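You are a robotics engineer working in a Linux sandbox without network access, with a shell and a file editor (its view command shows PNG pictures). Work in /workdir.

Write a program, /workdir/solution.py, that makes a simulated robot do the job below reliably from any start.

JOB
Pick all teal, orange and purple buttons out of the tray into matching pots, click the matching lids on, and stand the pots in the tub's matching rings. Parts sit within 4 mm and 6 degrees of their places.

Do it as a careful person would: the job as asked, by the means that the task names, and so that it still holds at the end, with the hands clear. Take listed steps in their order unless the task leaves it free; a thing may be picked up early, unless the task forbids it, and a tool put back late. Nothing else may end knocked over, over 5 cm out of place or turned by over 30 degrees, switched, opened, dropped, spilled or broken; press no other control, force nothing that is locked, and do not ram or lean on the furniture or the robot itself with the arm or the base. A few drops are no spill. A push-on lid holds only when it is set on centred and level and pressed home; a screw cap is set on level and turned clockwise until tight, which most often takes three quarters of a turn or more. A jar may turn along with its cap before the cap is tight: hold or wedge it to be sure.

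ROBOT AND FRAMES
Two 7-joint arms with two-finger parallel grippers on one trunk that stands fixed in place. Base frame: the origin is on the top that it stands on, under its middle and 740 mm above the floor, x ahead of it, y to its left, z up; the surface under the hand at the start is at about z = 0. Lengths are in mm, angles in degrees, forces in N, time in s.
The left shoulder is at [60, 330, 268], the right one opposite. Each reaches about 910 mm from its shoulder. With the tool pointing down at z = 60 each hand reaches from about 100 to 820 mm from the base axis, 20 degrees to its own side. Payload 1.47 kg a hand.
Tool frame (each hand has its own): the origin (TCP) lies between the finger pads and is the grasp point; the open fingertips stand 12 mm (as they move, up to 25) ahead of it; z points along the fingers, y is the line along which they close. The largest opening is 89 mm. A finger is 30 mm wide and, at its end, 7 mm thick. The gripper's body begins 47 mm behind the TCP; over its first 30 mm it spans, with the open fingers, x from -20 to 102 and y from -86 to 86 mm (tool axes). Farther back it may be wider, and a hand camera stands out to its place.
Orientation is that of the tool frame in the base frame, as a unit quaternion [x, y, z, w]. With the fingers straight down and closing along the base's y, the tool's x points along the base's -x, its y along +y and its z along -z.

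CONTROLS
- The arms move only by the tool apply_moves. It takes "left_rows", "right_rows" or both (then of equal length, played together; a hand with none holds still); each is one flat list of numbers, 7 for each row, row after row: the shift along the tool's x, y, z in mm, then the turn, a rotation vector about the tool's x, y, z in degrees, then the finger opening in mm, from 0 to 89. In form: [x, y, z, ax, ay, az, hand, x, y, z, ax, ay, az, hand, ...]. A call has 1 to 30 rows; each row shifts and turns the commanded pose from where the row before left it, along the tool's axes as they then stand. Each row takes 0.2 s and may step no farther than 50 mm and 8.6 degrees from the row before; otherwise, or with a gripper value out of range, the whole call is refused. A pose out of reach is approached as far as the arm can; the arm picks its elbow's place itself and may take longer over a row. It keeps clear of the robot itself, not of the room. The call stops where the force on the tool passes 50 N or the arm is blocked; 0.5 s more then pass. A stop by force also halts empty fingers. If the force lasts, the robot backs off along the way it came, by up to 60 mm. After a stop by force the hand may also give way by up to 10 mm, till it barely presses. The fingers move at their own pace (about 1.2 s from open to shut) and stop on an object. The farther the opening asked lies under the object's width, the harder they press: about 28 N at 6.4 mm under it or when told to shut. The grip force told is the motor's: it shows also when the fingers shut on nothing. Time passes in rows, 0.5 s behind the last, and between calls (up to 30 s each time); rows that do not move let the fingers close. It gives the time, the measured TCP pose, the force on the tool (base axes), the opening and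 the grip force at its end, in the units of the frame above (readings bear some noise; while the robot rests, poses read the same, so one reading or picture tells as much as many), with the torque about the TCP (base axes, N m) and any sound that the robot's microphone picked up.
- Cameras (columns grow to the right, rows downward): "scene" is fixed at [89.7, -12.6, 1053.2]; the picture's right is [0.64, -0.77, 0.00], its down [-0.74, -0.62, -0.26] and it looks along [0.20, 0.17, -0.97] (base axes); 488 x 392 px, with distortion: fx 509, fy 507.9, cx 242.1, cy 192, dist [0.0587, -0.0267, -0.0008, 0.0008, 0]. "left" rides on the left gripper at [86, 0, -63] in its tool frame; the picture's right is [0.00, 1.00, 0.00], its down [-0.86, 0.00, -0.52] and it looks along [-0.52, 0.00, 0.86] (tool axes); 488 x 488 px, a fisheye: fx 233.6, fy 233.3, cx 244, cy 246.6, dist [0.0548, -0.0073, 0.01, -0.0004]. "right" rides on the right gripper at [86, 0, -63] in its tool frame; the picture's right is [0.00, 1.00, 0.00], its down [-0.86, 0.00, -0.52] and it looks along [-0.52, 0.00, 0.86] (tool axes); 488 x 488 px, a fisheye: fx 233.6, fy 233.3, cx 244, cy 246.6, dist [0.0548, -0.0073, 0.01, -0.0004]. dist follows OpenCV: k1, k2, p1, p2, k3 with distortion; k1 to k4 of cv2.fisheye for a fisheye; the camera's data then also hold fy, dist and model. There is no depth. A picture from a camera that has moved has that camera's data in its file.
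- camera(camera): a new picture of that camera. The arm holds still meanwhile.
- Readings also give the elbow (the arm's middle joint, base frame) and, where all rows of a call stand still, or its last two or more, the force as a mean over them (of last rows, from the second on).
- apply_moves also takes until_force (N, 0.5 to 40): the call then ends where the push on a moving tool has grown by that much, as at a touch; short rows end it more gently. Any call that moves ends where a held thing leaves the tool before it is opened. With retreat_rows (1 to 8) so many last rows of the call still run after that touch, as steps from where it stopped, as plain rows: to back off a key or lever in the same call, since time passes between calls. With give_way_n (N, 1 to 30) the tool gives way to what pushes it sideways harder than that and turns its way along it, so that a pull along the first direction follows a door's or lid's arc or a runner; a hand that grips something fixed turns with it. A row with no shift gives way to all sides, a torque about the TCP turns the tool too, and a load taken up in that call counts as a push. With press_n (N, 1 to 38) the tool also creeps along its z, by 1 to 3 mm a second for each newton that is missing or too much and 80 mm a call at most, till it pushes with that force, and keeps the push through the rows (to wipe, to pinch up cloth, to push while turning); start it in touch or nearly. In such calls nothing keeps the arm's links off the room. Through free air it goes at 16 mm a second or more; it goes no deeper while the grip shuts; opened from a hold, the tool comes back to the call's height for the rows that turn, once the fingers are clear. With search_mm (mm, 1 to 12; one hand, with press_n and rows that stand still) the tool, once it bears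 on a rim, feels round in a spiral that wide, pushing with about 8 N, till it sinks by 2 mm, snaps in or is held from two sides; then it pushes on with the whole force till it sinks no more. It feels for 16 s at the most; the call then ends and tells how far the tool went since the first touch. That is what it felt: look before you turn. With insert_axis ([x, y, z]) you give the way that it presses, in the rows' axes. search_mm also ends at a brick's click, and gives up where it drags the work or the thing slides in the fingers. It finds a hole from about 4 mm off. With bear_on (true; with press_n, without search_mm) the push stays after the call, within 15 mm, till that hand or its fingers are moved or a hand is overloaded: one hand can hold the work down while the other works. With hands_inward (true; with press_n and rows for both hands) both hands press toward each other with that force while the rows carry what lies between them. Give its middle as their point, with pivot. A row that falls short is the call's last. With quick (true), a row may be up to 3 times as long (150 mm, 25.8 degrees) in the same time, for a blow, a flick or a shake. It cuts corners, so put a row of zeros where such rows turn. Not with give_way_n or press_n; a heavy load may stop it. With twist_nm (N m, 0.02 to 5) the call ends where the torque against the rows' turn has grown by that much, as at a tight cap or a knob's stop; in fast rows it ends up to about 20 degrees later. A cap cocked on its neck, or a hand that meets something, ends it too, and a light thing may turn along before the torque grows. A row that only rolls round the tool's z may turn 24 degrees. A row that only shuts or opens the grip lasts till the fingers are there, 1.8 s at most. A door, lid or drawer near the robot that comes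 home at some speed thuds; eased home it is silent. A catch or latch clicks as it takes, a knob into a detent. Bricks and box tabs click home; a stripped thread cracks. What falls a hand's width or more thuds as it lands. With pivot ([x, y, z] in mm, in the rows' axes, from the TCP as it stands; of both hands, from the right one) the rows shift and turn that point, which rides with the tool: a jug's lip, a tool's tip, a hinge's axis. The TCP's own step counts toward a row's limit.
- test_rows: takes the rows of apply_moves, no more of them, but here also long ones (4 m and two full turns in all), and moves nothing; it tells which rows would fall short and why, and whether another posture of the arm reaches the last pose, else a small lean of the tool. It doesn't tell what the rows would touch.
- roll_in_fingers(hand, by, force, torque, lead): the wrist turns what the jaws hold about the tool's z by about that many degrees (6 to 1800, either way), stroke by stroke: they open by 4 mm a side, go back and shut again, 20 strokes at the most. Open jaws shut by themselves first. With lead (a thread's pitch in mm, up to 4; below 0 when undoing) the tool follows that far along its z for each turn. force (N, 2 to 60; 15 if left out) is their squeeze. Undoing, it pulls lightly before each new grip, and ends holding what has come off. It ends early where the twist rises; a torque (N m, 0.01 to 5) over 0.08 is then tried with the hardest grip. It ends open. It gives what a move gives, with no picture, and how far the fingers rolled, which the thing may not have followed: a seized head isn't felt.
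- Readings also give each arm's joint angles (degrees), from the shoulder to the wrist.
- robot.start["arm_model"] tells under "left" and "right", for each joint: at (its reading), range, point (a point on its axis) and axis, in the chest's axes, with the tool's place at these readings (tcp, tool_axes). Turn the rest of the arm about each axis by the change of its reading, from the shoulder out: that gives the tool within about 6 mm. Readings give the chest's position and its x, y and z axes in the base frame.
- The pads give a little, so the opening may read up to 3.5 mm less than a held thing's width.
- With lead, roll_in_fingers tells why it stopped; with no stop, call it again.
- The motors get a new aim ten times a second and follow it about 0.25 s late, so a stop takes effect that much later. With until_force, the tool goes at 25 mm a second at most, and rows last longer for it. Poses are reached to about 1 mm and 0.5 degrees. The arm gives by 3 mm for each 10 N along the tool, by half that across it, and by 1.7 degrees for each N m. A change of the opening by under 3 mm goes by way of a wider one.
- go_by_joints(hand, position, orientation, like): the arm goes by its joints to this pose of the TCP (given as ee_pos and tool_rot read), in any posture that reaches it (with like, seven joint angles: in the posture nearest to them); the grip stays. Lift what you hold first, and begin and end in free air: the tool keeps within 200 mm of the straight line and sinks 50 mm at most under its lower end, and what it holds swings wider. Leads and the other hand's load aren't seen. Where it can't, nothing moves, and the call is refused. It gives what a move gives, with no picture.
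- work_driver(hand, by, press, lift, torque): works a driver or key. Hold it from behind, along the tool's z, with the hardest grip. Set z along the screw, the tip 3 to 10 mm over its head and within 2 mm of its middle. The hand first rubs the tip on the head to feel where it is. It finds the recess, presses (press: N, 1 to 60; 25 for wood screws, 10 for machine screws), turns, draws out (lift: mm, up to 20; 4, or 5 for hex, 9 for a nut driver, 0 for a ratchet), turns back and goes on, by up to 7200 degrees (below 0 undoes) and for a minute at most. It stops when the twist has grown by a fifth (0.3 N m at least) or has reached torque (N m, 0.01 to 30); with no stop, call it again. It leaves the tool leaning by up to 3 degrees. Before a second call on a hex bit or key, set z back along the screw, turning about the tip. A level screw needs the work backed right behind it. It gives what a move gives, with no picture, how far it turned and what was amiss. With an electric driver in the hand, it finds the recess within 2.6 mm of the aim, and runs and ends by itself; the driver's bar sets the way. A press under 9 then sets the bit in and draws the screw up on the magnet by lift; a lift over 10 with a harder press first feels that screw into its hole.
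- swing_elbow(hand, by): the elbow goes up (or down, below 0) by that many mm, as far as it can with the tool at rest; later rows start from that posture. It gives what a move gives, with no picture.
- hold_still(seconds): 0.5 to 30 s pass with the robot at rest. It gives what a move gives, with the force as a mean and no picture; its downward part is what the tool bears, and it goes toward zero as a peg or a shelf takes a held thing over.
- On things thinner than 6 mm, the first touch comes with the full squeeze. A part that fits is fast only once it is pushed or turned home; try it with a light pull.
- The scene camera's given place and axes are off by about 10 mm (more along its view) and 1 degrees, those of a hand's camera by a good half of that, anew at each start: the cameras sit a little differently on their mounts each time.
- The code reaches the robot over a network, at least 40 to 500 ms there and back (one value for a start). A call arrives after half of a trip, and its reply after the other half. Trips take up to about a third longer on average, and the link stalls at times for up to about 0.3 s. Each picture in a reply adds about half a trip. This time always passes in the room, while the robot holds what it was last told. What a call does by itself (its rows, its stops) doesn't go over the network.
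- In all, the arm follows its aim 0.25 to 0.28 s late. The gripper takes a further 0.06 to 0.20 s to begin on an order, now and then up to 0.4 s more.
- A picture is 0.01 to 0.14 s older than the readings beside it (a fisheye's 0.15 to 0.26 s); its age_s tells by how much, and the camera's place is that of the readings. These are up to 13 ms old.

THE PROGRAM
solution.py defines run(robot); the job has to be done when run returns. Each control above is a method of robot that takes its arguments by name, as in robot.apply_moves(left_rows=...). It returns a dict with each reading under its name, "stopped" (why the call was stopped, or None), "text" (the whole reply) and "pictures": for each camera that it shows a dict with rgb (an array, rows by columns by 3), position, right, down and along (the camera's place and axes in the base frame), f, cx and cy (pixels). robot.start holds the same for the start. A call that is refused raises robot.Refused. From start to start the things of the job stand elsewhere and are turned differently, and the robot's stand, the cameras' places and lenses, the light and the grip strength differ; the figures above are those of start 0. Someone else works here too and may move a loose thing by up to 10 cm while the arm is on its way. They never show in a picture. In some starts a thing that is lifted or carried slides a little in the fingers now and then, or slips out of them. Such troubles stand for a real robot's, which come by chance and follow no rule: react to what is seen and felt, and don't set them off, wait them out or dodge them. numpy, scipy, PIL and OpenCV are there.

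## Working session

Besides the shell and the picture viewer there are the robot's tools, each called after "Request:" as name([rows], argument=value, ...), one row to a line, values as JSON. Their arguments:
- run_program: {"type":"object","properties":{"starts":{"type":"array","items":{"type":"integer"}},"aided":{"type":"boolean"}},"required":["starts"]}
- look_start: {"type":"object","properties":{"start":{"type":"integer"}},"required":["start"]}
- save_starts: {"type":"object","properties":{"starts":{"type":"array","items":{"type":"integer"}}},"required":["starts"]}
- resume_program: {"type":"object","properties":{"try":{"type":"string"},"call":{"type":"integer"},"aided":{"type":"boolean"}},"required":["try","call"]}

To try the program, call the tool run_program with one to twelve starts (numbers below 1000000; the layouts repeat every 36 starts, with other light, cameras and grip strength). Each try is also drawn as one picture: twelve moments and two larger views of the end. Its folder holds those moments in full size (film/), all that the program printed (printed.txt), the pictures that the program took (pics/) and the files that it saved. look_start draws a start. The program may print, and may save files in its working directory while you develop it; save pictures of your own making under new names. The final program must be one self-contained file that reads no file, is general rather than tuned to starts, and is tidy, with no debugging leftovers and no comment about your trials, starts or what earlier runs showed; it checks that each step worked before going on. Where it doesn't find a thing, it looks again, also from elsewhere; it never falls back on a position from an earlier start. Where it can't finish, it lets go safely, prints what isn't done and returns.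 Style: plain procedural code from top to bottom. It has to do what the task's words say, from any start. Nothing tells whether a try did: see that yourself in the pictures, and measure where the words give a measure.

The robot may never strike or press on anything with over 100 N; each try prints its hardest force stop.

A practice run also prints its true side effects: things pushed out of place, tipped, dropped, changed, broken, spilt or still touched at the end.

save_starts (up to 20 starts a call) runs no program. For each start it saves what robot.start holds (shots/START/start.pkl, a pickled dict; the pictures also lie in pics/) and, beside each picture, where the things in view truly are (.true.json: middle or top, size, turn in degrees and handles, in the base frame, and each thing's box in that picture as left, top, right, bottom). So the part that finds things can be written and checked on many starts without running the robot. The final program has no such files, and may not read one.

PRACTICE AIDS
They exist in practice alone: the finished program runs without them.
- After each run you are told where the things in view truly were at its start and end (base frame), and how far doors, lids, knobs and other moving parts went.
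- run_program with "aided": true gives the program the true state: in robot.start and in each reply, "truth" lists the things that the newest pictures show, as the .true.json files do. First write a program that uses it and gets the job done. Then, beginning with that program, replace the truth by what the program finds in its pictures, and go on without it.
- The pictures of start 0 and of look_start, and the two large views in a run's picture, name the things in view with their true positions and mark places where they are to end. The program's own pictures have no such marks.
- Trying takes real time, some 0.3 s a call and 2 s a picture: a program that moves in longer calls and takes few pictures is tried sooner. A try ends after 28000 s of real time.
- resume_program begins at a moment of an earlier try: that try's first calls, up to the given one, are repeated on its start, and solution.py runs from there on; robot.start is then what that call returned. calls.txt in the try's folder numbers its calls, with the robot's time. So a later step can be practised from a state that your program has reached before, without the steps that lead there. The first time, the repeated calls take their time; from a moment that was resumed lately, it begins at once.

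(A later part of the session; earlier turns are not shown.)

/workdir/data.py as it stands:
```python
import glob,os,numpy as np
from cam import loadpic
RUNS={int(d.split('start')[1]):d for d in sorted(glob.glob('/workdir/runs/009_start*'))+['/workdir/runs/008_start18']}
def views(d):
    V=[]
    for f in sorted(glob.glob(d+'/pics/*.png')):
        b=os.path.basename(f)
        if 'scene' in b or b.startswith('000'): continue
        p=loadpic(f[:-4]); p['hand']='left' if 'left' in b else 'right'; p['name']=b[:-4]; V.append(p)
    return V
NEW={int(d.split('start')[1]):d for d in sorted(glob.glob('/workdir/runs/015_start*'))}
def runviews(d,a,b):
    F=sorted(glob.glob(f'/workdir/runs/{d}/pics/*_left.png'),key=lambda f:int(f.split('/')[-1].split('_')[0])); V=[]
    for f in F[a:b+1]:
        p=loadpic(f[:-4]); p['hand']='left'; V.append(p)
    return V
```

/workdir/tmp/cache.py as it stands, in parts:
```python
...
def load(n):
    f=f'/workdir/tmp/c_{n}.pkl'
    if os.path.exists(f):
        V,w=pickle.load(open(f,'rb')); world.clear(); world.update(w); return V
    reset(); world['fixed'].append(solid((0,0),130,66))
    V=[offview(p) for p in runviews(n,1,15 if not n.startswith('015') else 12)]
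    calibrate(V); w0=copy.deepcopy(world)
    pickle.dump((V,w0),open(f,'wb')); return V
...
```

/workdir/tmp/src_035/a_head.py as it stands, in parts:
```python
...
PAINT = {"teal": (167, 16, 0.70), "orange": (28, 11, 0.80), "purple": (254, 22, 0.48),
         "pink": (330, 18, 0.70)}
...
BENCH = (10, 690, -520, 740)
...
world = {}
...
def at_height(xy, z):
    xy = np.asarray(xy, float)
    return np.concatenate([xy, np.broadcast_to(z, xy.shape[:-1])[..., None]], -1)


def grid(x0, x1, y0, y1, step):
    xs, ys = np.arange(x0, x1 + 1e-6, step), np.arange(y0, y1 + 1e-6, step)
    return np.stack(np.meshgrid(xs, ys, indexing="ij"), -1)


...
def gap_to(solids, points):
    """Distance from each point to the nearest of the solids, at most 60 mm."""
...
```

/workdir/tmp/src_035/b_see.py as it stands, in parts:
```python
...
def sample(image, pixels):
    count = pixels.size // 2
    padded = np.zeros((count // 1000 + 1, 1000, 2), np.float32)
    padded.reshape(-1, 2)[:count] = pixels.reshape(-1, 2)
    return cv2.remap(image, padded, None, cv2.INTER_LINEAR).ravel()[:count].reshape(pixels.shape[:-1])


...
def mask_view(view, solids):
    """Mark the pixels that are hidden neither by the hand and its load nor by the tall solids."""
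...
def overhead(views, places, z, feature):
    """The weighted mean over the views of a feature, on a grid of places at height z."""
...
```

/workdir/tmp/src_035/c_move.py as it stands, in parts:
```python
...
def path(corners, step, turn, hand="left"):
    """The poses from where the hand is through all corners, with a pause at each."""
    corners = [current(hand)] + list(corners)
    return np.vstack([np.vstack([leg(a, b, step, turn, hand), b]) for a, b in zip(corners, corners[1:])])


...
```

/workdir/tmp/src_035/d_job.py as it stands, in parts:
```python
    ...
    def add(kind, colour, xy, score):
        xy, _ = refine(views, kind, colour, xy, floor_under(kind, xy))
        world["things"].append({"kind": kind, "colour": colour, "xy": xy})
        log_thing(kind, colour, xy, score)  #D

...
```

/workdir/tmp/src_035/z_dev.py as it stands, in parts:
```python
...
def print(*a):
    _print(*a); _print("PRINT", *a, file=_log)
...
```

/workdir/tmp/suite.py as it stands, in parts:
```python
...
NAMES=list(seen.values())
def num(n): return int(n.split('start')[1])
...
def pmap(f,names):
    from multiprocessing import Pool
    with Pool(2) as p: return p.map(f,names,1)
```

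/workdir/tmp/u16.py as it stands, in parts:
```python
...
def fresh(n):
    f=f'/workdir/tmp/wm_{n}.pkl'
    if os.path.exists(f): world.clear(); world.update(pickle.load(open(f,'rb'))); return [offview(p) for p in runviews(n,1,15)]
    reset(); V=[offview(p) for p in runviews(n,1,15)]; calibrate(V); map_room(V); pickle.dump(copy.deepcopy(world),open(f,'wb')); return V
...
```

```bash
cd /workdir && cat src/d_job.py src/z_dev.py
```

```text
# ---------------------------------------------------------------- looking

def things(kind, colour=None):
    return [t for t in world["things"] if t["kind"] == kind and colour in (None, t["colour"])]


def name(thing):
    return thing["colour"] + " " + thing["kind"].replace("closed", "pot")


def look(robot):
    """A view from the left hand, with its fingers masked."""
    position, axes = measured()
    reply = robot.camera(camera="left")
    remember_truth(reply)  #D
    fingers = [position + part @ axes.T for part in finger_parts(state["left_gripper_width"])]
    return make_view(reply["pictures"]["left"], "left", fingers)


def tour(robot, stations):
    views = []
    state["opening"] = 89
    for station in stations:
        if travel(robot, np.array(station, float)):
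            views.append(look(robot))
    if len(views) < 2:
        raise Trouble("the camera cannot get over the bench")
    return views


def take_stock(views):
    """List the pots, lids and loose buttons that the views show."""
    world["things"] = []

    def free(hits, kind, margin):
        solids = world["fixed"] + [solid(t["xy"], 99, SIZE[t["kind"]][0]) for t in world["things"]]
        solids += [tub()] * (kind == "pot")
        return [hit for hit in hits if gap_to(solids, at_height(hit[0], 1)) > margin]

    def add(kind, colour, xy, score):
        xy, _ = refine(views, kind, colour, xy, floor_under(kind, xy))
        world["things"].append({"kind": kind, "colour": colour, "xy": xy})
        log_thing(kind, colour, xy, score)  #D

    for colour in ORDER:
        expected = {"lid": 0, "closed": 0.1 if colour in world["clicked"] else -0.1}
        hits = [(score + bonus, kind, xy) for kind, bonus in expected.items()
                for xy, score in free(search(views, kind, colour, 0.6), kind, 10)]
        if hits:
            score, kind, xy = max(hits, key=lambda hit: hit[0])
            add(kind, colour, xy, score)
    for colour in ORDER:
        if not things("closed", colour):
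            for xy, score in free(search(views, "pot", colour, 0.6), "pot", 18)[:1]:
                add("pot", colour, xy, score)
    for colour in ORDER:
        for xy, score in free(search(views, "button", colour, 0.65), "button", 4):
            if score > 0.85 or len(things("button", colour)) + world["filled"][colour] < ORDER[colour]:
                add("button", colour, xy, score)
    for colour in ("pink", "black"):
        for xy, score in free(search(views, "button", colour, 0.55), "button", 4):
            if gap_to([world["tray"]], at_height(xy, 1)) < 0 or (colour == "pink" and score > 0.85):
                add("button", colour, xy, score)


def follow_rings(views):
    """Find the empty rings anew; those that hold a pot have moved along with them."""
    moves = {}
    for colour, old in world["rings"].items():
        for xy, _ in search(views, "ring", colour, 0.75)[:colour not in world["stood"]]:
            moves[colour] = refine(views, "ring", colour, xy)[0] - old
    for colour in ORDER if moves else ():
        world["rings"][colour] = world["rings"][colour] + moves.get(colour, np.mean([*moves.values()], 0))


def survey(robot):
    """Look over the whole bench and find everything anew, from other stations if need be."""
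    for _ in SHIFTS:
        shift = SHIFTS[world["surveys"] % len(SHIFTS)]
        world["surveys"] += 1
        log("SURVEY", world["surveys"])  #D
        views = tour(robot, [np.add(station, shift) for station in STATIONS])
        if "rings" in world:
            follow_rings(views)
        elif calibrate(views):
            map_room(views)
        else:
            continue
        take_stock(views)
        map_plain(views)
        if all(things("pot", colour) and things("lid", colour) for colour in open_pots()):
            return
    raise Trouble("a pot, a lid or the tub is not to be seen")


def locate(view, kind, colour, xy, floor):
    """Where a close view shows a thing that is expected near xy."""
    near = xy + grid(-14, 14, -14, 14, 1).reshape(-1, 2)
    fit, weight = match(view, kind, colour, near, floor, 0.3 if kind == "ring" else 0.4)
    fit = fit * (weight > 0)
    best = near[fit > fit.max() - 0.03].mean(0)
    found, share = max((refine([view], kind, colour, seed, floor) for seed in (xy, best)), key=lambda f: f[1])
    if kind in ("button", "lid") and share < 0.55:
        # Half an outline says less than the paint as a whole.
        found = xy if length(best - xy) < 4 else best
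    log_located(kind, colour, xy, best, found, fit.max(), share)  #D
    if fit.max() < (0.6 if kind == "button" else 0.25) or share < 0.2 or length(found - xy) > 14:
        raise Trouble(f"the {colour} {kind} is not where it was")
    return found


# ---------------------------------------------------------------- handling

def approach(robot, thing, choices, opening):
    """Go over a thing, look where exactly it lies, and give the best pose of the choices for it."""
    kind, state["opening"] = thing["kind"], opening
    line_up(robot, thing["xy"])
    for _ in range(3):
        pose = go_over(robot, *choices(thing), 70, thing)
        if abs(state["left_gripper_width"] - opening) > 2:
            set_fingers(robot, opening)
        found = locate(look(robot), kind, thing["colour"], thing["xy"], floor_under(kind, thing["xy"]))
        shift, thing["xy"] = found - thing["xy"], found
        pose[:2] += shift
        if length(shift) < 4:
            break
    return pose


def draw_out(robot, thing):
    """Press the fingertips lightly on a cornered thing and draw it into the open."""
    log("DRAW OUT", name(thing), thing["xy"].round())  #D
    pose = approach(robot, thing, presses, 3)
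    if touch_down(robot, raised(pose, -4), 12, 1.5) > 10:
        raise Trouble(f"the fingers met something on their way to the {name(thing)}")
    way = way_to_open(thing)
    follow(robot, [current() + np.r_[way, 0, 0, 0]], step=3, press_n=4)
    thing["xy"] = thing["xy"] + way
    rise(robot, 95)


def pick(robot, thing):
    """Grip a thing and lift it."""
    kind = thing["kind"]
    opening, width, tips = GRIP[kind]
    log("PICK", name(thing), kind, thing["xy"].round())  #D
    pose = approach(robot, thing, grasps, opening)
    floor = floor_under(kind, thing["xy"])
    if touch_down(robot, pose, max(SIZE[kind][1], TRAY_TOP) - tips + 4, 1.6) > 3:
        raise Trouble(f"the fingers met something on their way to the {name(thing)}")
    if not state["stopped"]:
        settle(robot, pose, 2)
    set_fingers(robot, max(width - 15, 0))
    if not gripping() or state["left_gripper_width"] > width + 1.8:
        set_fingers(robot, opening)
        raise Trouble(f"the fingers missed the {name(thing)}")
    position, axes = measured()
    middle = (at_height(thing["xy"], floor + SIZE[kind][1] / 2) - position) @ axes * (1, 0, 1)
    points = (thing_points(kind) - (0, 0, SIZE[kind][1] / 2)) @ axes + middle
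    world["held"] = {"thing": thing, "middle": middle, "points": points, "lean": pose[4]}
    rise(robot, position[2] + (58 if kind in ("button", "lid") else 38))


def let_go(robot):
    """Open the fingers, note where the load now stands, and rise clear of it."""
    held, world["held"] = world["held"], None
    position, axes = measured()
    held["thing"]["xy"] = (position + axes @ held["middle"])[:2]
    set_fingers(robot, GRIP[held["thing"]["kind"]][0] - 2)
    rise(robot, max(position[2] + 45, 100))


def set_down(robot, xy):
    """Stand the load on the bench."""
    held = world["held"]
    thing = held["thing"]
    log("SET DOWN", thing["kind"], xy.round())  #D
    pose = go_over(robot, *placings(xy, floor_under(thing["kind"], xy) - 1, held["lean"]), 55, thing)
    if touch_down(robot, pose, 20, 4) > 9:
        raise Trouble("something stands where the load was to be set down")
    let_go(robot)


def fetch(robot, thing):
    """Pick a thing up, after making room for the hand if there is none."""
    others = blockers(thing)
    if others is None and thing["kind"] in ("button", "lid"):
        draw_out(robot, thing)
        others = blockers(thing)
    for other in others or []:
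        pick(robot, other)
        set_down(robot, free_spot(other["xy"], thing["xy"]))
    pick(robot, thing)


def fetch_upright(robot, thing, near):
    """Pick a thing up with the fingers straight down, if need be by way of a better place."""
    fetch(robot, thing)
    if world["held"]["lean"]:
        set_down(robot, free_spot(near))
        pick(robot, thing)
    if world["held"]["lean"]:
        raise Trouble(f"the {name(thing)} cannot be gripped upright")


def slide_in_fingers(view):
    """How far the held lid or pot sits from where it was gripped, and how well it fits there."""
    thing, (position, axes) = world["held"]["thing"], measured()
    mask_view(view, [])
    middle = position + axes @ world["held"]["middle"]
    arcs = OUTLINE["lid"] if thing["kind"] == "lid" else OUTLINE["pot"][:1]
    foot = middle[2] - SIZE[thing["kind"]][1] / 2
    log("  inhand pic", world["npic"], name(thing), np.round(slide_along(view, arcs, thing["colour"], middle[:2], foot, axes[:2, 0]), 2))  #D
    return slide_along(view, arcs, thing["colour"], middle[:2], foot, axes[:2, 0])


def bring(robot, goal, offset, floor, height):
    """Carry the load to that height over a pot or ring, and give the pose that sets it in place."""
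    held = world["held"]
    thing = held["thing"]
    base = 0 if goal["kind"] == "ring" else floor_under("pot", goal["xy"])
    pose = go_over(robot, *placings(goal["xy"] + offset, base + floor, 0), height, thing, goal)
    view, (position, axes) = look(robot), measured()
    slid, fit = (0, 1) if thing["kind"] == "button" else slide_in_fingers(view)
    view["own"].append(position + held["points"] @ axes.T)
    mask_view(view, world["fixed"])
    shift = locate(view, goal["kind"], goal["colour"], goal["xy"], base) - goal["xy"]
    goal["xy"] = goal["xy"] + shift
    if fit < 0.19:
        # From higher up the load is seen against another background.
        rise(robot, position[2] + 30)
        slid, fit = slide_in_fingers(look(robot))
    if fit < 0.19:
        raise Trouble(f"the {name(thing)} sits askew in the fingers")
    held["middle"][0] += slid
    pose[:2] += shift - slid * axes[:2, 0]
    return pose


def recover(robot):
    """After trouble, set down what is still held and get the hand clear."""
    if world["held"] and gripping():
        thing, tried = world["held"]["thing"], []
        for _ in range(3):
            try:
                rise(robot, 110)
                tried.append(free_spot(thing["xy"], *tried))
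                set_down(robot, tried[-1])
                return
            except (Trouble, robot.Refused) as trouble:
                print("While setting down:", trouble)
            if not (world["held"] and gripping()):
                break
        else:
            pose = current()
            touch_down(robot, raised(pose, 20 - pose[2]), 10, 9)
            let_go(robot)
    if world["held"]:
        kind, world["held"] = world["held"]["thing"]["kind"], None
        set_fingers(robot, GRIP[kind][0])
    rise(robot, 130)


# ---------------------------------------------------------------- the job

def one(kind, colour):
    found = things(kind, colour)
    if not found:
        raise Trouble(f"the {colour} {kind} is not to be seen")
    return found[0]


def make_room(robot, pot):
    """Move a pot to a clear place if the hand cannot work upright over it."""
    if not workable(pot["xy"], obstacles(pot)):
        fetch(robot, pot)
        set_down(robot, free_spot(pot["xy"]))


def drop_in(robot, button):
    colour = button["colour"]
    pot = one("pot", colour)
    make_room(robot, pot)
    fetch(robot, button)
    pose = bring(robot, pot, 10.5 * unit(45 + 90 * world["filled"][colour]), 45, 32)
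    pose[2] = floor_under("pot", pot["xy"]) + 72
    follow(robot, [pose], step=5, until_force=3)
    if current()[2] > pose[2] + 6 or not settle(robot, pose, 3):
        raise Trouble(f"something is in the way over the {colour} pot")
    let_go(robot)
    world["things"] = [t for t in world["things"] if t is not button]
    world["filled"][colour] += 1
    locate(look(robot), "pot", colour, pot["xy"], floor_under("pot", pot["xy"]))


def click_on(robot, colour):
    pot, lid = one("pot", colour), one("lid", colour)
    make_room(robot, pot)
    fetch_upright(robot, lid, pot["xy"])
    pose = bring(robot, pot, 0, 35, 42)
    state["heard"] = ""
    if touch_down(robot, pose, 12, 1) > 14:
        raise Trouble(f"something is in the way over the {colour} pot")
    if "snap" not in state["heard"]:
        stay(robot, 5, press_n=16, search_mm=5)
    log("lid height", (current()[2] - pose[2]).round(1), state["heard"])  #D
    if "snap" not in state["heard"]:
        raise Trouble(f"the {colour} lid did not click on")
    stay(robot, 3, press_n=16)
    world["clicked"].add(colour)
    world["things"] = [t for t in world["things"] if t is not pot]
    lid["kind"] = "closed"
    let_go(robot)
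    lid["xy"] = locate(look(robot), "closed", colour, lid["xy"], floor_under("closed", lid["xy"]))


def stand_in_ring(robot, colour):
    pot = one("closed", colour)
    ring = {"kind": "ring", "colour": colour, "xy": world["rings"][colour]}
    fetch_upright(robot, pot, ring["xy"])
    pose = bring(robot, ring, 0, RING_FLOOR, 48)
    if touch_down(robot, raised(pose, -1), 21, 0.8) > 8:
        stay(robot, 5, press_n=8, search_mm=4)
    log("ring height", (current()[2] - pose[2]).round(1))  #D
    if current()[2] - pose[2] > 7:
        raise Trouble(f"the {colour} pot did not go into its ring")
    if colour not in world["clicked"]:
        stay(robot, 3, press_n=16)
    world["stood"].add(colour)
    let_go(robot)
    pot["xy"] = locate(look(robot), "closed", colour, pot["xy"], RING_FLOOR)
    # The tub gives way a little where the pot bears on the ring's rim.
    moved = pot["xy"] - world["rings"][colour]
    world["rings"] = {other: xy + moved for other, xy in world["rings"].items()}


def loose_buttons():
    """The buttons still to be sorted; those near the arm's base come first, while the pots are empty."""
    wanted = [button for button in things("button") if button["colour"] in ORDER]
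    return sorted(wanted, key=lambda button: length(button["xy"] - BASE["left"]))


def missing_buttons():
    return [colour for colour, count in ORDER.items() if world["filled"][colour] < count]


def open_pots():
    return [colour for colour in ORDER if not things("closed", colour)]


def pots_outside():
    return [colour for colour in ORDER if colour not in world["stood"]
            or all(length(pot["xy"] - world["rings"][colour]) > 20 for pot in things("closed", colour))]


def work_through(robot, remaining, handle):
    """Handle what remains until nothing does; after trouble, look anew and come from another side."""
    troubles, unsure = 0, False
    while unsure or remaining():
        world["trying"] = []
        try:
            if unsure:
                recover(robot)
                survey(robot)
            else:
                handle(robot, remaining()[troubles % len(remaining())])
            unsure = False
        except (Trouble, robot.Refused) as trouble:
            troubles, unsure = troubles + 1, True
            world["failed"] += world["trying"]
            if troubles > 11:
                recover(robot)
                raise
            print("Looking again:", trouble)


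def fill_pots(robot):
    """Drop buttons into their pots until a new look finds none; look on while some are missing."""
    idle = 0
    for _ in range(8):
        work_through(robot, loose_buttons, drop_in)
        survey(robot)
        idle = 0 if loose_buttons() else idle + 1
        if idle >= (3 if missing_buttons() else 1):
            return
    raise Trouble("buttons keep turning up outside their pots")


def report():
    left = [f"one {name(button)} lies loose" for button in loose_buttons()]
    left += [f"not all {colour} buttons were seen to go into their pot" for colour in missing_buttons()]
    left += [f"the {colour} lid is not on" for colour in open_pots()]
    left += [f"the {colour} pot is not in its ring" for colour in pots_outside()]
    print("Not done: " + "; ".join(left) if left else "Done.")


def run(robot):
    state.update(robot.start, opening=89, heard="")
    world.update(mount={}, casts=[], things=[], failed=[], held=None, surveys=0, clicked=set(),
                 stood=set(), filled=dict.fromkeys(ORDER, 0))
    # The camera's post and the two arms' bases.
    world["fixed"] = [solid((0, 0), 1000, 52), solid((0, 0), 130, 66)]
    for xy in BASE.values():
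        world["fixed"] += [solid(xy, 400, 50), solid(xy, 10, 64)]
    try:
        unfold(robot)
        survey(robot)
        fill_pots(robot)
        work_through(robot, open_pots, click_on)
        work_through(robot, pots_outside, stand_in_ring)
        survey(robot)
        work_through(robot, pots_outside, stand_in_ring)
    except (Trouble, robot.Refused) as trouble:
        print("Giving up:", trouble)
    report()
import sys, time as _time
_log = open("log.txt", "w", buffering=1)
_truth = {}
_print = print
def print(*a):
    _print(*a); _print("PRINT", *a, file=_log)
def log(*a):
    _print("%.0f" % state.get("time_s", 0), *a, file=_log)
def trace(hand, n, options):
    ex = [l for l in state["text"].split("\n") if not l.startswith(("left_", "right_", "chest", "time_s")) and "joints allow" not in l]
    log("   .", hand[0], n, options or "", current(hand).round(1).tolist(), "w", state[hand + "_gripper_width"], "Fz", state[hand + "_force"][2], [int(a) for a in state[hand + "_joint angles"]], state["stopped"] or "", ex or "")
_NAME = {"button": " coat button", "lid": " snap lid", "pot": " button pot", "closed": " snap lid"}
def remember_truth(reply):
    world["npic"] = world.get("npic", 0) + 1
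    for name in {t["name"] for t in reply.get("truth", [])}:
        new = [t for t in reply["truth"] if t["name"] == name]
        old = [t for t in _truth.get(name, []) if "coat" in name and all(length(np.subtract(t["centre"], u["centre"])) > 8 for u in new)]
        _truth[name] = new + old
def _true(kind, colour, xy):
    if kind == "ring":
        c = [dict(t, centre=np.array(t["centre"]) + at_height(74 * k * unit(t["yaw"]), 0)) for t in _truth.get("order tub", []) for k in (-1, 0, 1)]
    else:
        c = _truth.get(colour + _NAME[kind], [])
    return min(c, key=lambda t: length(np.array(t["centre"][:2]) - xy)) if c else None
def log_thing(kind, colour, xy, score):
    t = _true(kind, colour, xy)
    log("   thing", colour, kind, xy.round(), "%.2f" % score, "" if t is None else "err %s" % (xy - t["centre"][:2]).round(1))
def log_located(kind, colour, xy, best, found, fit, share):
    t = _true(kind, colour, found); R = measured()[1][:2, :2]
    s = "shift %s" % ((found - xy) @ R).round(1)
    if t is not None:
        c = np.array(t["centre"][:2]); s += " ERR prior %s best %s found %s z %s tilt %s" % (((xy - c) @ R).round(1), ((best - c) @ R).round(1), ((found - c) @ R).round(1), t["centre"][2], t["tilt"])
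    log("  locate pic", world["npic"], colour, kind, "fit %.2f share %.2f" % (fit, share), s)
```

```bash
cd /workdir && cat tmp/suite.py; echo ------; cat tmp/u16.py; echo ------; cat tmp/u13.py; echo -----; cat tmp/t4.py; echo ----; cat ed.py; cat build.py; cat summ.py; ls; nproc
```

```text
import sys,time,pickle,glob,os,copy,json; sys.path.insert(0,'/workdir')
from data import runviews; from truth import things as true_things
import numpy as np,cv2
cv2.setNumThreads(1)
LOG=[]
def log(*a): LOG.append(a)
def log_thing(k,c,xy,s): LOG.append(('thing',k,c,xy,s))
def log_located(*a): LOG.append(('located',)+a)
for f in('a_head','b_see','c_move','d_job'): exec(compile(open(f'/workdir/src/{f}.py').read(),f,'exec'))
def reset():
    world.clear(); world.update(mount={},things=[],casts=[],failed=[],held=None,clicked=set(),stood=set(),filled=dict.fromkeys(ORDER,0),fixed=[solid((0,0),130,66),solid(BASE['left'],400,50),solid(BASE['left'],10,64),solid(BASE['right'],400,50),solid(BASE['right'],10,64),solid((0,0),1000,52)])
def toolpose(p):
    A=np.array([p['right'],p['down'],p['along']]).T; c,s=0.8548,0.519
    R=A@np.array([[0,-c,-s],[1,0,0],[0,-s,c]]).T; return p['position']-R@[86,0,-63],R
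def offview(p,opening=89):
    t,R=toolpose(p)
    return make_view(p,p['hand'],[t+q@R.T for q in finger_parts(opening)])
seen={}
for r in('018','024','027','028','034'):
    for d in sorted(glob.glob(f'/workdir/runs/{r}_start*')): seen[int(d.split('start')[1])]=os.path.basename(d)
NAMES=list(seen.values())
def num(n): return int(n.split('start')[1])
def truth(n):
    T={}
    for s in range(num(n)%36,300,36):
        if os.path.exists(f'/workdir/shots/{s}'):
            for t in true_things(s):
                if not any(u['name']==t['name'] and np.hypot(*np.subtract(u['centre'],t['centre'])[:2])<6 for u in T.values()): T[len(T)]=t
    return list(T.values())
def pmap(f,names):
    from multiprocessing import Pool
    with Pool(2) as p: return p.map(f,names,1)
------
exec(open('/workdir/tmp/suite.py').read())
def fresh(n):
    f=f'/workdir/tmp/wm_{n}.pkl'
    if os.path.exists(f): world.clear(); world.update(pickle.load(open(f,'rb'))); return [offview(p) for p in runviews(n,1,15)]
    reset(); V=[offview(p) for p in runviews(n,1,15)]; calibrate(V); map_room(V); pickle.dump(copy.deepcopy(world),open(f,'wb')); return V
if __name__=='__main__':
    V=fresh('035_start119'); places=grid(200,520,560,830,1.0)
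    ims=[]
    for c in ('grey','orange'):
        o=overhead(V,places,10,lambda v,p:sample(v[c],p)); ims.append(o if c=='grey' else o*255)
    ims.append((ims[1]>0.33*255)*255)
    V=fresh('035_start143'); take_stock(V); places=grid(215,215+106.7,200,290,1/3)
    o=overhead(V,places,14,lambda v,p:sample(v['grey'],p)); g=gap_to(obstacles(),at_height(places,1)); o[np.abs(g)<0.2]=255; ims.append(o)
    cv2.imwrite('/workdir/tmp/m.png',cv2.resize(np.hstack([i[:320][::-1,::-1] for i in ims]).astype(np.uint8),None,fx=1.4,fy=1.4))
    state.update(left_ee_pos=[300,200,200],left_tool_rot=[0,1,0,0])
    b=min(things('button','teal'),key=lambda t:length(t['xy']-(255,255))); print(b, bearing(world['tray']['axes'][:,0]))
    for xy in (b['xy'],np.array([255.,255.])):
        b['xy']=xy; P,C=grasps(b); r=room_at(P,grip_points('button'),obstacles(b)); m=reach_margin(way_out(P,70),32).min(1)
        for i in np.argsort(-r)[:4]: print(P[i].round(),r[i].round(1),m[i].round())
        print(blockers(b))
------
exec(open('/workdir/tmp/u7.py').read().split('def job')[0])
NM={"button": " coat button", "lid": " snap lid", "pot": " button pot", "closed":"x"}
def job(n):
    global feature_cloud
    V=loaded(n); feature_cloud=lambda v: pickle.load(open(f'/workdir/tmp/cloud_{n}.pkl','rb'))
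    map_room(V); pickle.dump(copy.deepcopy(world),open(f'/workdir/tmp/wm_{n}.pkl','wb')); take_stock(V); T=truth(n)
    s='%d:'%num(n)+''.join(l[0][0] for l in LOG if l[0] in('panel','board','stand'))
    got=[l for l in LOG if l[0]=='thing' and l[2] in ORDER]; err=[]
    for _,k,c,xy,sc in got:
        d=[np.hypot(*(xy-t['centre'][:2])) for t in T if t['name']==c+NM[k]]
        if k=='lid' and c!='teal': continue
        if not d or min(d)>5: s+=' PHANTOM %s %s %s %.2f'%(c,k,xy.round(),sc)
        else: err.append(min(d))
    if len(got)!=17: s+=' COUNT %d'%len(got)
    o=len([l for l in LOG if l[0]=='thing'])-len(got)
    return s+' o%d e%.1f s%.2f'%(o,max(err),min(l[4] for l in got))
print('; '.join(pmap(job,sorted(NAMES,key=lambda n:num(n)%36))))
-----
exec(open('/workdir/tmp/cache.py').read())
from truth import things as tthings
for f in('c_move','d_job'): exec(compile(open(f'/workdir/src/{f}.py').read(),f,'exec'))
world['failed']=[]; state.update(left_ee_pos=[300,200,200],left_tool_rot=[0,1,0,0])
for s in range(36):
    reset(); world['failed']=[]; world['fixed'].append(solid((0,0),130,66)); T=tthings(s)
    tb=[t for t in T if t['name']=='order tub'][0]
    world['rings']={c:np.array(tb['centre'][:2])+74*k*unit(tb['yaw']) for c,k in zip(ORDER,(-1,0,1))}
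    world['tray']=solid((2000,0),16,0,TRAY_HALF,0)
    for t in T:
        k={'pot':'pot','button':'button','lid':'lid'}.get(t['name'].split()[-1])
        if k: world['things'].append(dict(kind=k,colour=t['name'].split()[0],xy=np.array(t['centre'][:2])))
    o=''; t0=time.time()
    for t in world['things']:
        p=next(feasible(*grasps(t),t['kind'],70,obstacles(t)),None)
        if p is None: o+=' BLOCK %s L%.0f by %s'%(t['kind'],length(t['xy']-BASE['left']),[b['kind'] for b in blockers(t) or []])
        elif p[4]>=30 and length(t['xy']-BASE['left'])<200 or world['last'][1]<5 or world['last'][3]<9: o+=' [%s L%.0f lean %d tw %.0f room %.1f m %.0f]'%(t['kind'],length(t['xy']-BASE['left']),p[4],twist(p),world['last'][1],world['last'][3])
    print(s,len(world['things']),'%.0fs'%(time.time()-t0),o)
----
def sub(f,*pairs):
    p=f'/workdir/src/{f}.py'; s=open(p).read()
    for a,b in zip(pairs[::2],pairs[1::2]):
        assert s.count(a)==1,(s.count(a),a)
        s=s.replace(a,b)
    open(p,'w').write(s)
def between(f,a,b,new):
    p=f'/workdir/src/{f}.py'; s=open(p).read(); i=s.index(a); j=s.index(b,i) if b else len(s)
    open(p,'w').write(s[:i]+new+s[j:])
import sys,re
final='final' in sys.argv
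parts=[open(f'/workdir/src/{f}.py').read().rstrip('\n') for f in('a_head','b_see','c_move','d_job')]
s='\n\n\n'.join(parts)+'\n'
if final: s=''.join(l for l in s.splitlines(True) if not l.rstrip().endswith('#D'))
else:
    s+='\n\n'+open('/workdir/src/z_dev.py').read()
    for a in sys.argv[1:]: s+='\n\n'+open(a).read()
compile(s,'solution.py','exec'); open('/workdir/solution.py','w').write(s); print(len(s.splitlines()),'lines')
import sys,glob,re,os,numpy as np
for d in sorted(glob.glob(f'/workdir/runs/{sys.argv[1]}_start*'),key=lambda d:int(d.split('start')[1])):
    L=open(d+'/log.txt').read().split('\n'); print('==',d.split('/')[-1],'real %.0f s'%(os.path.getmtime(d+'/log.txt')-os.path.getmtime(d+'/solution.py')))
    print('  ',' | '.join(re.sub(r'^\d+ ','',l) for l in L if re.match(r'\d+ (panel|calib)',l)))
    print('   lids',[l.split()[3]+('s' if 'snap' in l else '-') for l in L if 'lid height' in l],'rings',[l.split()[3] for l in L if 'ring height' in l],'searches',sum('search_mm' in l for l in L),'refused',sum(' refused ' in l for l in L),'setdown',sum('SET DOWN' in l for l in L),'surveys',sum('SURVEY' in l for l in L))
    J=np.array([eval(re.findall(r'\[[^\]]*\]',l.split(' w ')[1])[0]) for l in L if '   . l' in l][3:]); print('   |j| max',np.abs(J).max(0),'room min',min([float(l.split('room ')[1].split()[0]) for l in L if ' over [' in l] or [0]))
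    E={}
    for l in L:
        m=re.search(r'locate pic \d+ \w+ (\w+) fit ([\d.]+) share ([\d.]+).* found \[([^\]]*)\]',l)
        if m: E.setdefault(m[1],[]).append([float(m[2]),float(m[3]),np.hypot(*map(float,m[4].split()))])
    print('  ',' '.join('%s %.2f/%.2f/%.1f'%(k,*np.min(v,0)[:2],np.max(v,0)[2]) for k,v in E.items()))
    t=0
    for l in L:
        if l[:1].isdigit(): t=l.split()[0]
        if l.startswith('PRINT'): print('  ',t,l[6:200])
        if 'heard' in l and '   . ' in l and 'snap' not in l: print('  ',t,re.findall(r"heard[^']*",l))
build.py
cam.py
crop.py
data.py
devlib.py
ed.py
exp1.py
exp2.py
exp3.py
exp4.py
exp5.py
f.sh
lg.sh
mont.py
offline.py
pics
runs
shots
solution.py
src
start0
summ.py
tmp
truth.py
up.py
vis0.py
vis1.py
2
```

```bash
cd /workdir && cat tmp/u7.py | head -20; cat > tmp/u17.py <<'E'
exec(open('/workdir/tmp/u16.py').read().split("if __name__")[0])
V=fresh('035_start119'); places=grid(200,520,560,830,1.5)
P=[overhead(V,places,10,lambda v,p:sample(v[c],p)) for c in PAINT]
g=overhead(V,places,10,lambda v,p:sample(v['grey'],p))
ims=[g,np.sum(P,0)*255,(np.max(P,0)>0.33)*255,(np.sum(P,0)>0.33)*255,(np.sum(P,0)>0.25)*255]
cv2.imwrite('/workdir/tmp/m.png',cv2.resize(np.hstack([np.clip(i,0,255)[::-1,::-1] for i in ims]).astype(np.uint8),None,fx=1.6,fy=1.6))
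E
python3 tmp/u17.py; grep -h " board " runs/035_*/log.txt runs/034_*/log.txt | cut -d' ' -f2- | sort | head -70
```

```text
exec(open('/workdir/tmp/suite.py').read())
def loaded(n):
    world.clear(); world.update(pickle.load(open(f'/workdir/tmp/w_{n}.pkl','rb'))); LOG.clear()
    return [offview(p) for p in runviews(n,1,15)]
def job(n):
    V=loaded(n); map_room(V); take_stock(V); s=n+'\n'
    s+=' '.join('%s%s(%d,%d)%.2f'%(l[2][0],l[1][0],*l[3],l[4]) for l in LOG if l[0]=='thing')+'\n'
    s+=' '.join('%s(%d,%d)'%(t['name'],*t['centre'][:2]) for t in truth(n) if 'coat' not in t['name'] or not any(l[0]=='thing' and np.hypot(*(l[3]-t['centre'][:2]))<5 for l in LOG))
    return s
if __name__=='__main__':
    for r in pmap(job,[seen[int(a)] for a in sys.argv[1:]]): print(r)
board [296. 545.] [209. 101.] 1
board [344. 246.] [100. 207.] 90
board [344. 445.] [207. 100.] 0
board [344. 752.] [ 96. 207.] 90
board [344. 752.] [ 96. 208.] 90
board [345. 345.] [100. 208.] 90
board [345. 345.] [208. 100.] 0
board [345. 346.] [ 99. 208.] 90
board [345. 444.] [102. 208.] 90
board [345. 444.] [208. 102.] 0
board [345. 445.] [100. 208.] 90
board [345. 654.] [ 99. 208.] 90
board [346. 445.] [100. 207.] 90
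board [346. 445.] [100. 207.] 90
board [346. 445.] [207. 100.] 0
```

View /workdir/tmp/m.png

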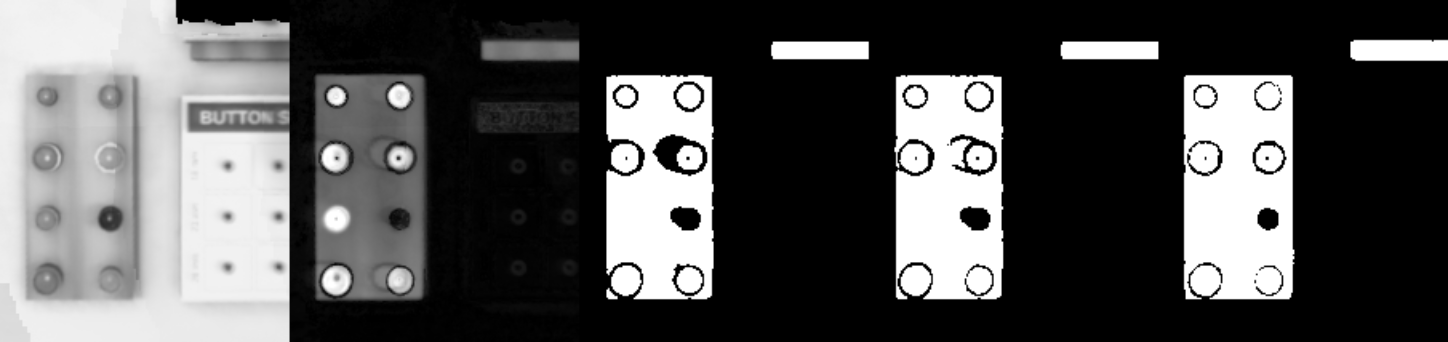

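```bash
cd /workdir && cat > tmp/u18.py <<'E'
exec(open('/workdir/tmp/u16.py').read().split("if __name__")[0])
names=NAMES+[os.path.basename(d) for d in sorted(glob.glob('/workdir/runs/035_start*'))]
def job(n):
    V=fresh(n); places=grid(*np.add(BENCH,(0,0,-60,60)),1.5)
    fx=world['fixed']; world['fixed']=[s for s in fx if s['top'] not in (24,15) and s['slope']!=0.5]
    for v in V: mask_view(v,world['fixed'])
    P=np.array([overhead(V,places,10,lambda v,p:sample(v[c],p)) for c in PAINT]); np.save(f'/workdir/tmp/paint_{n}.npy',P.astype(np.float16))
    b=[s for s in fx if s['top']==24]
    w=[np.median(P[1][gap_to([s],at_height(places,1))<-5]) for s in b]
    return '%s %s bg %.2f %.2f'%(n[:3]+'_'+str(num(n)),np.round(w,2),np.median(P.sum(0)),np.percentile(P.sum(0),80))
print('; '.join(pmap(job,names)))
E
time python3 tmp/u18.py
```

```text
018_37 [0.49] bg 0.03 0.07; 018_42 [0.49] bg 0.03 0.08; 018_43 [0.49 0.41] bg 0.03 0.08; 018_46 [0.47] bg 0.02 0.11; 018_47 [0.5  0.41] bg 0.03 0.09; 018_50 [0.49] bg 0.03 0.09; 018_52 [0.49] bg 0.03 0.11; 018_60 [0.49] bg 0.02 0.08; 018_62 [0.49] bg 0.03 0.07; 018_63 [0.5] bg 0.02 0.08; 018_67 [0.49] bg 0.03 0.08; 018_68 [0.42 0.5 ] bg 0.03 0.07; 024_103 [0.49] bg 0.03 0.10; 024_75 [0.49] bg 0.03 0.08; 024_76 [0.48] bg 0.03 0.07; 024_77 [0.48] bg 0.03 0.08; 024_80 [0.49] bg 0.03 0.08; 024_81 [0.5] bg 0.03 0.08; 024_84 [0.49] bg 0.02 0.09; 027_85 [0.48] bg 0.03 0.09; 024_87 [0.49] bg 0.03 0.07; 027_88 [0.49] bg 0.04 0.12; 024_89 [0.5] bg 0.03 0.07; 027_98 [0.49] bg 0.03 0.08; 027_100 [0.49] bg 0.03 0.08; 027_101 [0.48] bg 0.03 0.10; 027_90 [0.49] bg 0.02 0.08; 027_91 [0.49] bg 0.03 0.09; 027_92 [0.49] bg 0.03 0.08; 027_93 [0.48] bg 0.03 0.10; 027_94 [0.49] bg 0.03 0.08; 027_95 [0.49] bg 0.03 0.08; 027_97 [0.48] bg 0.03 0.08; 028_108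 [0.49] bg 0.03 0.08; 028_110 [0.45 0.51] bg 0.03 0.06; 028_115 [0.42 0.5 ] bg 0.03 0.08; 028_118 [0.49] bg 0.03 0.09; 028_119 [0.48 0.39] bg 0.03 0.10; 028_132 [0.48] bg 0.03 0.11; 028_135 [0.49] bg 0.03 0.09; 028_138 [0.49] bg 0.03 0.08; 028_140 [0.49 0.41] bg 0.03 0.10; 028_141 [0.49] bg 0.03 0.08; 028_142 [0.48] bg 0.03 0.08; 028_143 [0.5] bg 0.03 0.06; 034_230 [0.49] bg 0.03 0.10; 034_235 [0.5] bg 0.03 0.08; 034_240 [0.49] bg 0.02 0.08; 034_246 [0.48] bg 0.04 0.11; 034_248 [0.49 0.41] bg 0.03 0.10; 034_254 [0.5  0.43] bg 0.03 0.08; 034_263 [0.5  0.42] bg 0.03 0.07; 034_265 [0.5] bg 0.03 0.06; 034_267 [0.49] bg 0.03 0.09; 034_268 [0.5] bg 0.03 0.06; 034_278 [0.48] bg 0.02 0.08; 034_292 [0.48] bg 0.03 0.11; 035_115 [0.41 0.5 ] bg 0.02 0.08; 035_119 [0.48] bg 0.03 0.10; 035_140 [0.49 0.41] bg 0.03 0.10; 035_143 [0.5] bg 0.03 0.06; 035_230 [0.48] bg 0.03 0.11; 035_235 [0.5] bg 0.03 0.09; 035_240 [0.49] bg 0.02 0.09; 035_246 [0.47] bg 0.04 0.12; 035_254 [0.49 0.44] bg 0.02 0.08; 035_265 [0.5] bg 0.03 0.06; 035_278 [0.47] bg 0.02 0.09; 035_292 [0.47] bg 0.03 0.11
real	4m27.650s
user	8m1.468s
sys	0m33.644s
```

```bash
cd /workdir && cat > tmp/u19.py <<'E'
exec(open('/workdir/tmp/suite.py').read())
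places=grid(*np.add(BENCH,(0,0,-60,60)),1.5)
for th,cl in((0.33,1),(0.28,3),(0.28,5),(0.25,3)):
  B=[];S=[];O=[]
  for f in sorted(glob.glob('/workdir/tmp/paint_*.npy')):
    P=np.load(f).astype(np.float32); n=f.split('paint_')[1][:-4]
    joined=cv2.morphologyEx((P.sum(0)>th).astype(np.uint8),cv2.MORPH_CLOSE,np.ones((cl,cl),np.uint8))
    blobs,wood=(cv2.morphologyEx(m.astype(np.uint8),cv2.MORPH_OPEN,np.ones((7,7),np.uint8)) for m in(joined,P[1]>th))
    labels=cv2.connectedComponents(blobs)[1]
    for label in np.unique(labels[wood>0]):
        points=places[(labels==label)&(wood>0)].astype(np.float32); middle,size,turn=cv2.minAreaRect(points); deep,wide=np.ptp(points,axis=0)
        (B if max(size)>130 and min(size)>26 else S if wide>90 and wide>3*deep else O).append((round(max(size)),round(min(size)),n,np.round(middle).tolist()))
  print(th,cl,len(B),len(S)); print(' B',sorted(B)[:3],sorted(B)[-2:],sorted(B,key=lambda b:b[1])[:2],sorted(B,key=lambda b:b[1])[-2:]); print(' S',sorted(S)[:2],sorted(S)[-2:],sorted(S,key=lambda b:b[1])[-2:]); print(' O',sorted(O)[-4:])
E
python3 tmp/u19.py
```

```text
0.33 1 84 69
 B [(207, 45, '028_start141', [344.0, 778.0]), (207, 94, '028_start119', [344.0, 753.0]), (207, 94, '035_start119', [344.0, 753.0])] [(208, 102, '035_start265', [345.0, 444.0]), (209, 101, '035_start240', [296.0, 545.0])] [(207, 45, '028_start141', [344.0, 778.0]), (207, 94, '028_start119', [344.0, 753.0])] [(208, 102, '035_start143', [345.0, 444.0]), (208, 102, '035_start265', [345.0, 444.0])]
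 S [(147, 14, '034_start240', [423.0, 726.0]), (148, 12, '028_start132', [422.0, 726.0])] [(198, 16, '035_start254', [473.0, 450.0]), (198, 18, '024_start87', [472.0, 650.0])] [(196, 18, '028_start115', [472.0, 550.0]), (196, 18, '035_start115', [472.0, 550.0])]
 O [(62, 62, '027_start92', [128.0, 58.0]), (62, 62, '028_start110', [150.0, -159.0]), (62, 62, '034_start292', [126.0, 3.0]), (62, 62, '035_start292', [126.0, 3.0])]
0.28 3 84 69
 B [(207, 100, '034_start267', [346.0, 445.0]), (207, 102, '034_start230', [346.0, 444.0]), (207, 102, '034_start278', [346.0, 444.0])] [(210, 102, '035_start115', [344.0, 345.0]), (210, 103, '024_start87', [344.0, 445.0])] [(210, 45, '028_start141', [344.0, 778.0]), (208, 94, '028_start119', [345.0, 753.0])] [(208, 104, '027_start97', [345.0, 445.0]), (208, 104, '034_start268', [345.0, 445.0])]
 S [(148, 14, '018_start60', [422.0, 726.0]), (148, 14, '028_start132', [423.0, 726.0])] [(200, 18, '028_start140', [474.0, 550.0]), (200, 18, '035_start115', [472.0, 550.0])] [(199, 18, '035_start265', [474.0, 649.0]), (198, 20, '028_start110', [473.0, 450.0])]
 O [(64, 62, '024_start76', [128.0, 1.0]), (71, 33, '028_start141', [558.0, 522.0]), (95, 33, '035_start240', [526.0, 659.0]), (96, 31, '034_start240', [525.0, 660.0])]
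0.28 5 88 65
 B [(148, 45, '018_start60', [438.0, 726.0]), (148, 45, '028_start132', [439.0, 726.0]), (148, 46, '034_start240', [440.0, 726.0])] [(210, 102, '035_start115', [344.0, 345.0]), (210, 103, '024_start87', [344.0, 445.0])] [(148, 45, '018_start60', [438.0, 726.0]), (148, 45, '028_start132', [439.0, 726.0])] [(208, 104, '027_start97', [345.0, 445.0]), (208, 104, '034_start268', [345.0, 445.0])]
 S [(148, 16, '024_start84', [473.0, 726.0]), (148, 18, '027_start90', [472.0, 726.0])] [(200, 18, '028_start140', [474.0, 550.0]), (200, 18, '035_start115', [472.0, 550.0])] [(199, 18, '035_start265', [474.0, 649.0]), (198, 20, '028_start110', [473.0, 450.0])]
 O [(71, 33, '028_start141', [558.0, 522.0]), (90, 31, '028_start132', [521.0, 660.0]), (95, 33, '035_start240', [526.0, 659.0]), (96, 31, '034_start240', [525.0, 660.0])]
0.25 3 85 68
 B [(150, 45, '018_start60', [438.0, 725.0]), (208, 96, '034_start263', [345.0, 752.0]), (208, 100, '018_start46', [344.0, 445.0])] [(211, 103, '018_start52', [346.0, 445.0]), (211, 103, '028_start110', [345.0, 246.0])] [(150, 45, '018_start60', [438.0, 725.0]), (210, 45, '028_start141', [344.0, 778.0])] [(210, 104, '034_start267', [346.0, 445.0]), (208, 104, '034_start268', [345.0, 445.0])]
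 S [(148, 14, '028_start132', [423.0, 726.0]), (148, 15, '034_start240', [424.0, 726.0])] [(200, 20, '028_start115', [473.0, 550.0]), (200, 20, '035_start115', [473.0, 550.0])] [(198, 20, '028_start141', [473.0, 599.0]), (200, 20, '035_start115', [473.0, 550.0])]
 O [(96, 33, '035_start240', [525.0, 660.0]), (97, 32, '034_start240', [525.0, 660.0]), (107, 31, '035_start265', [593.0, 561.0]), (111, 30, '027_start97', [597.0, 559.0])]
```

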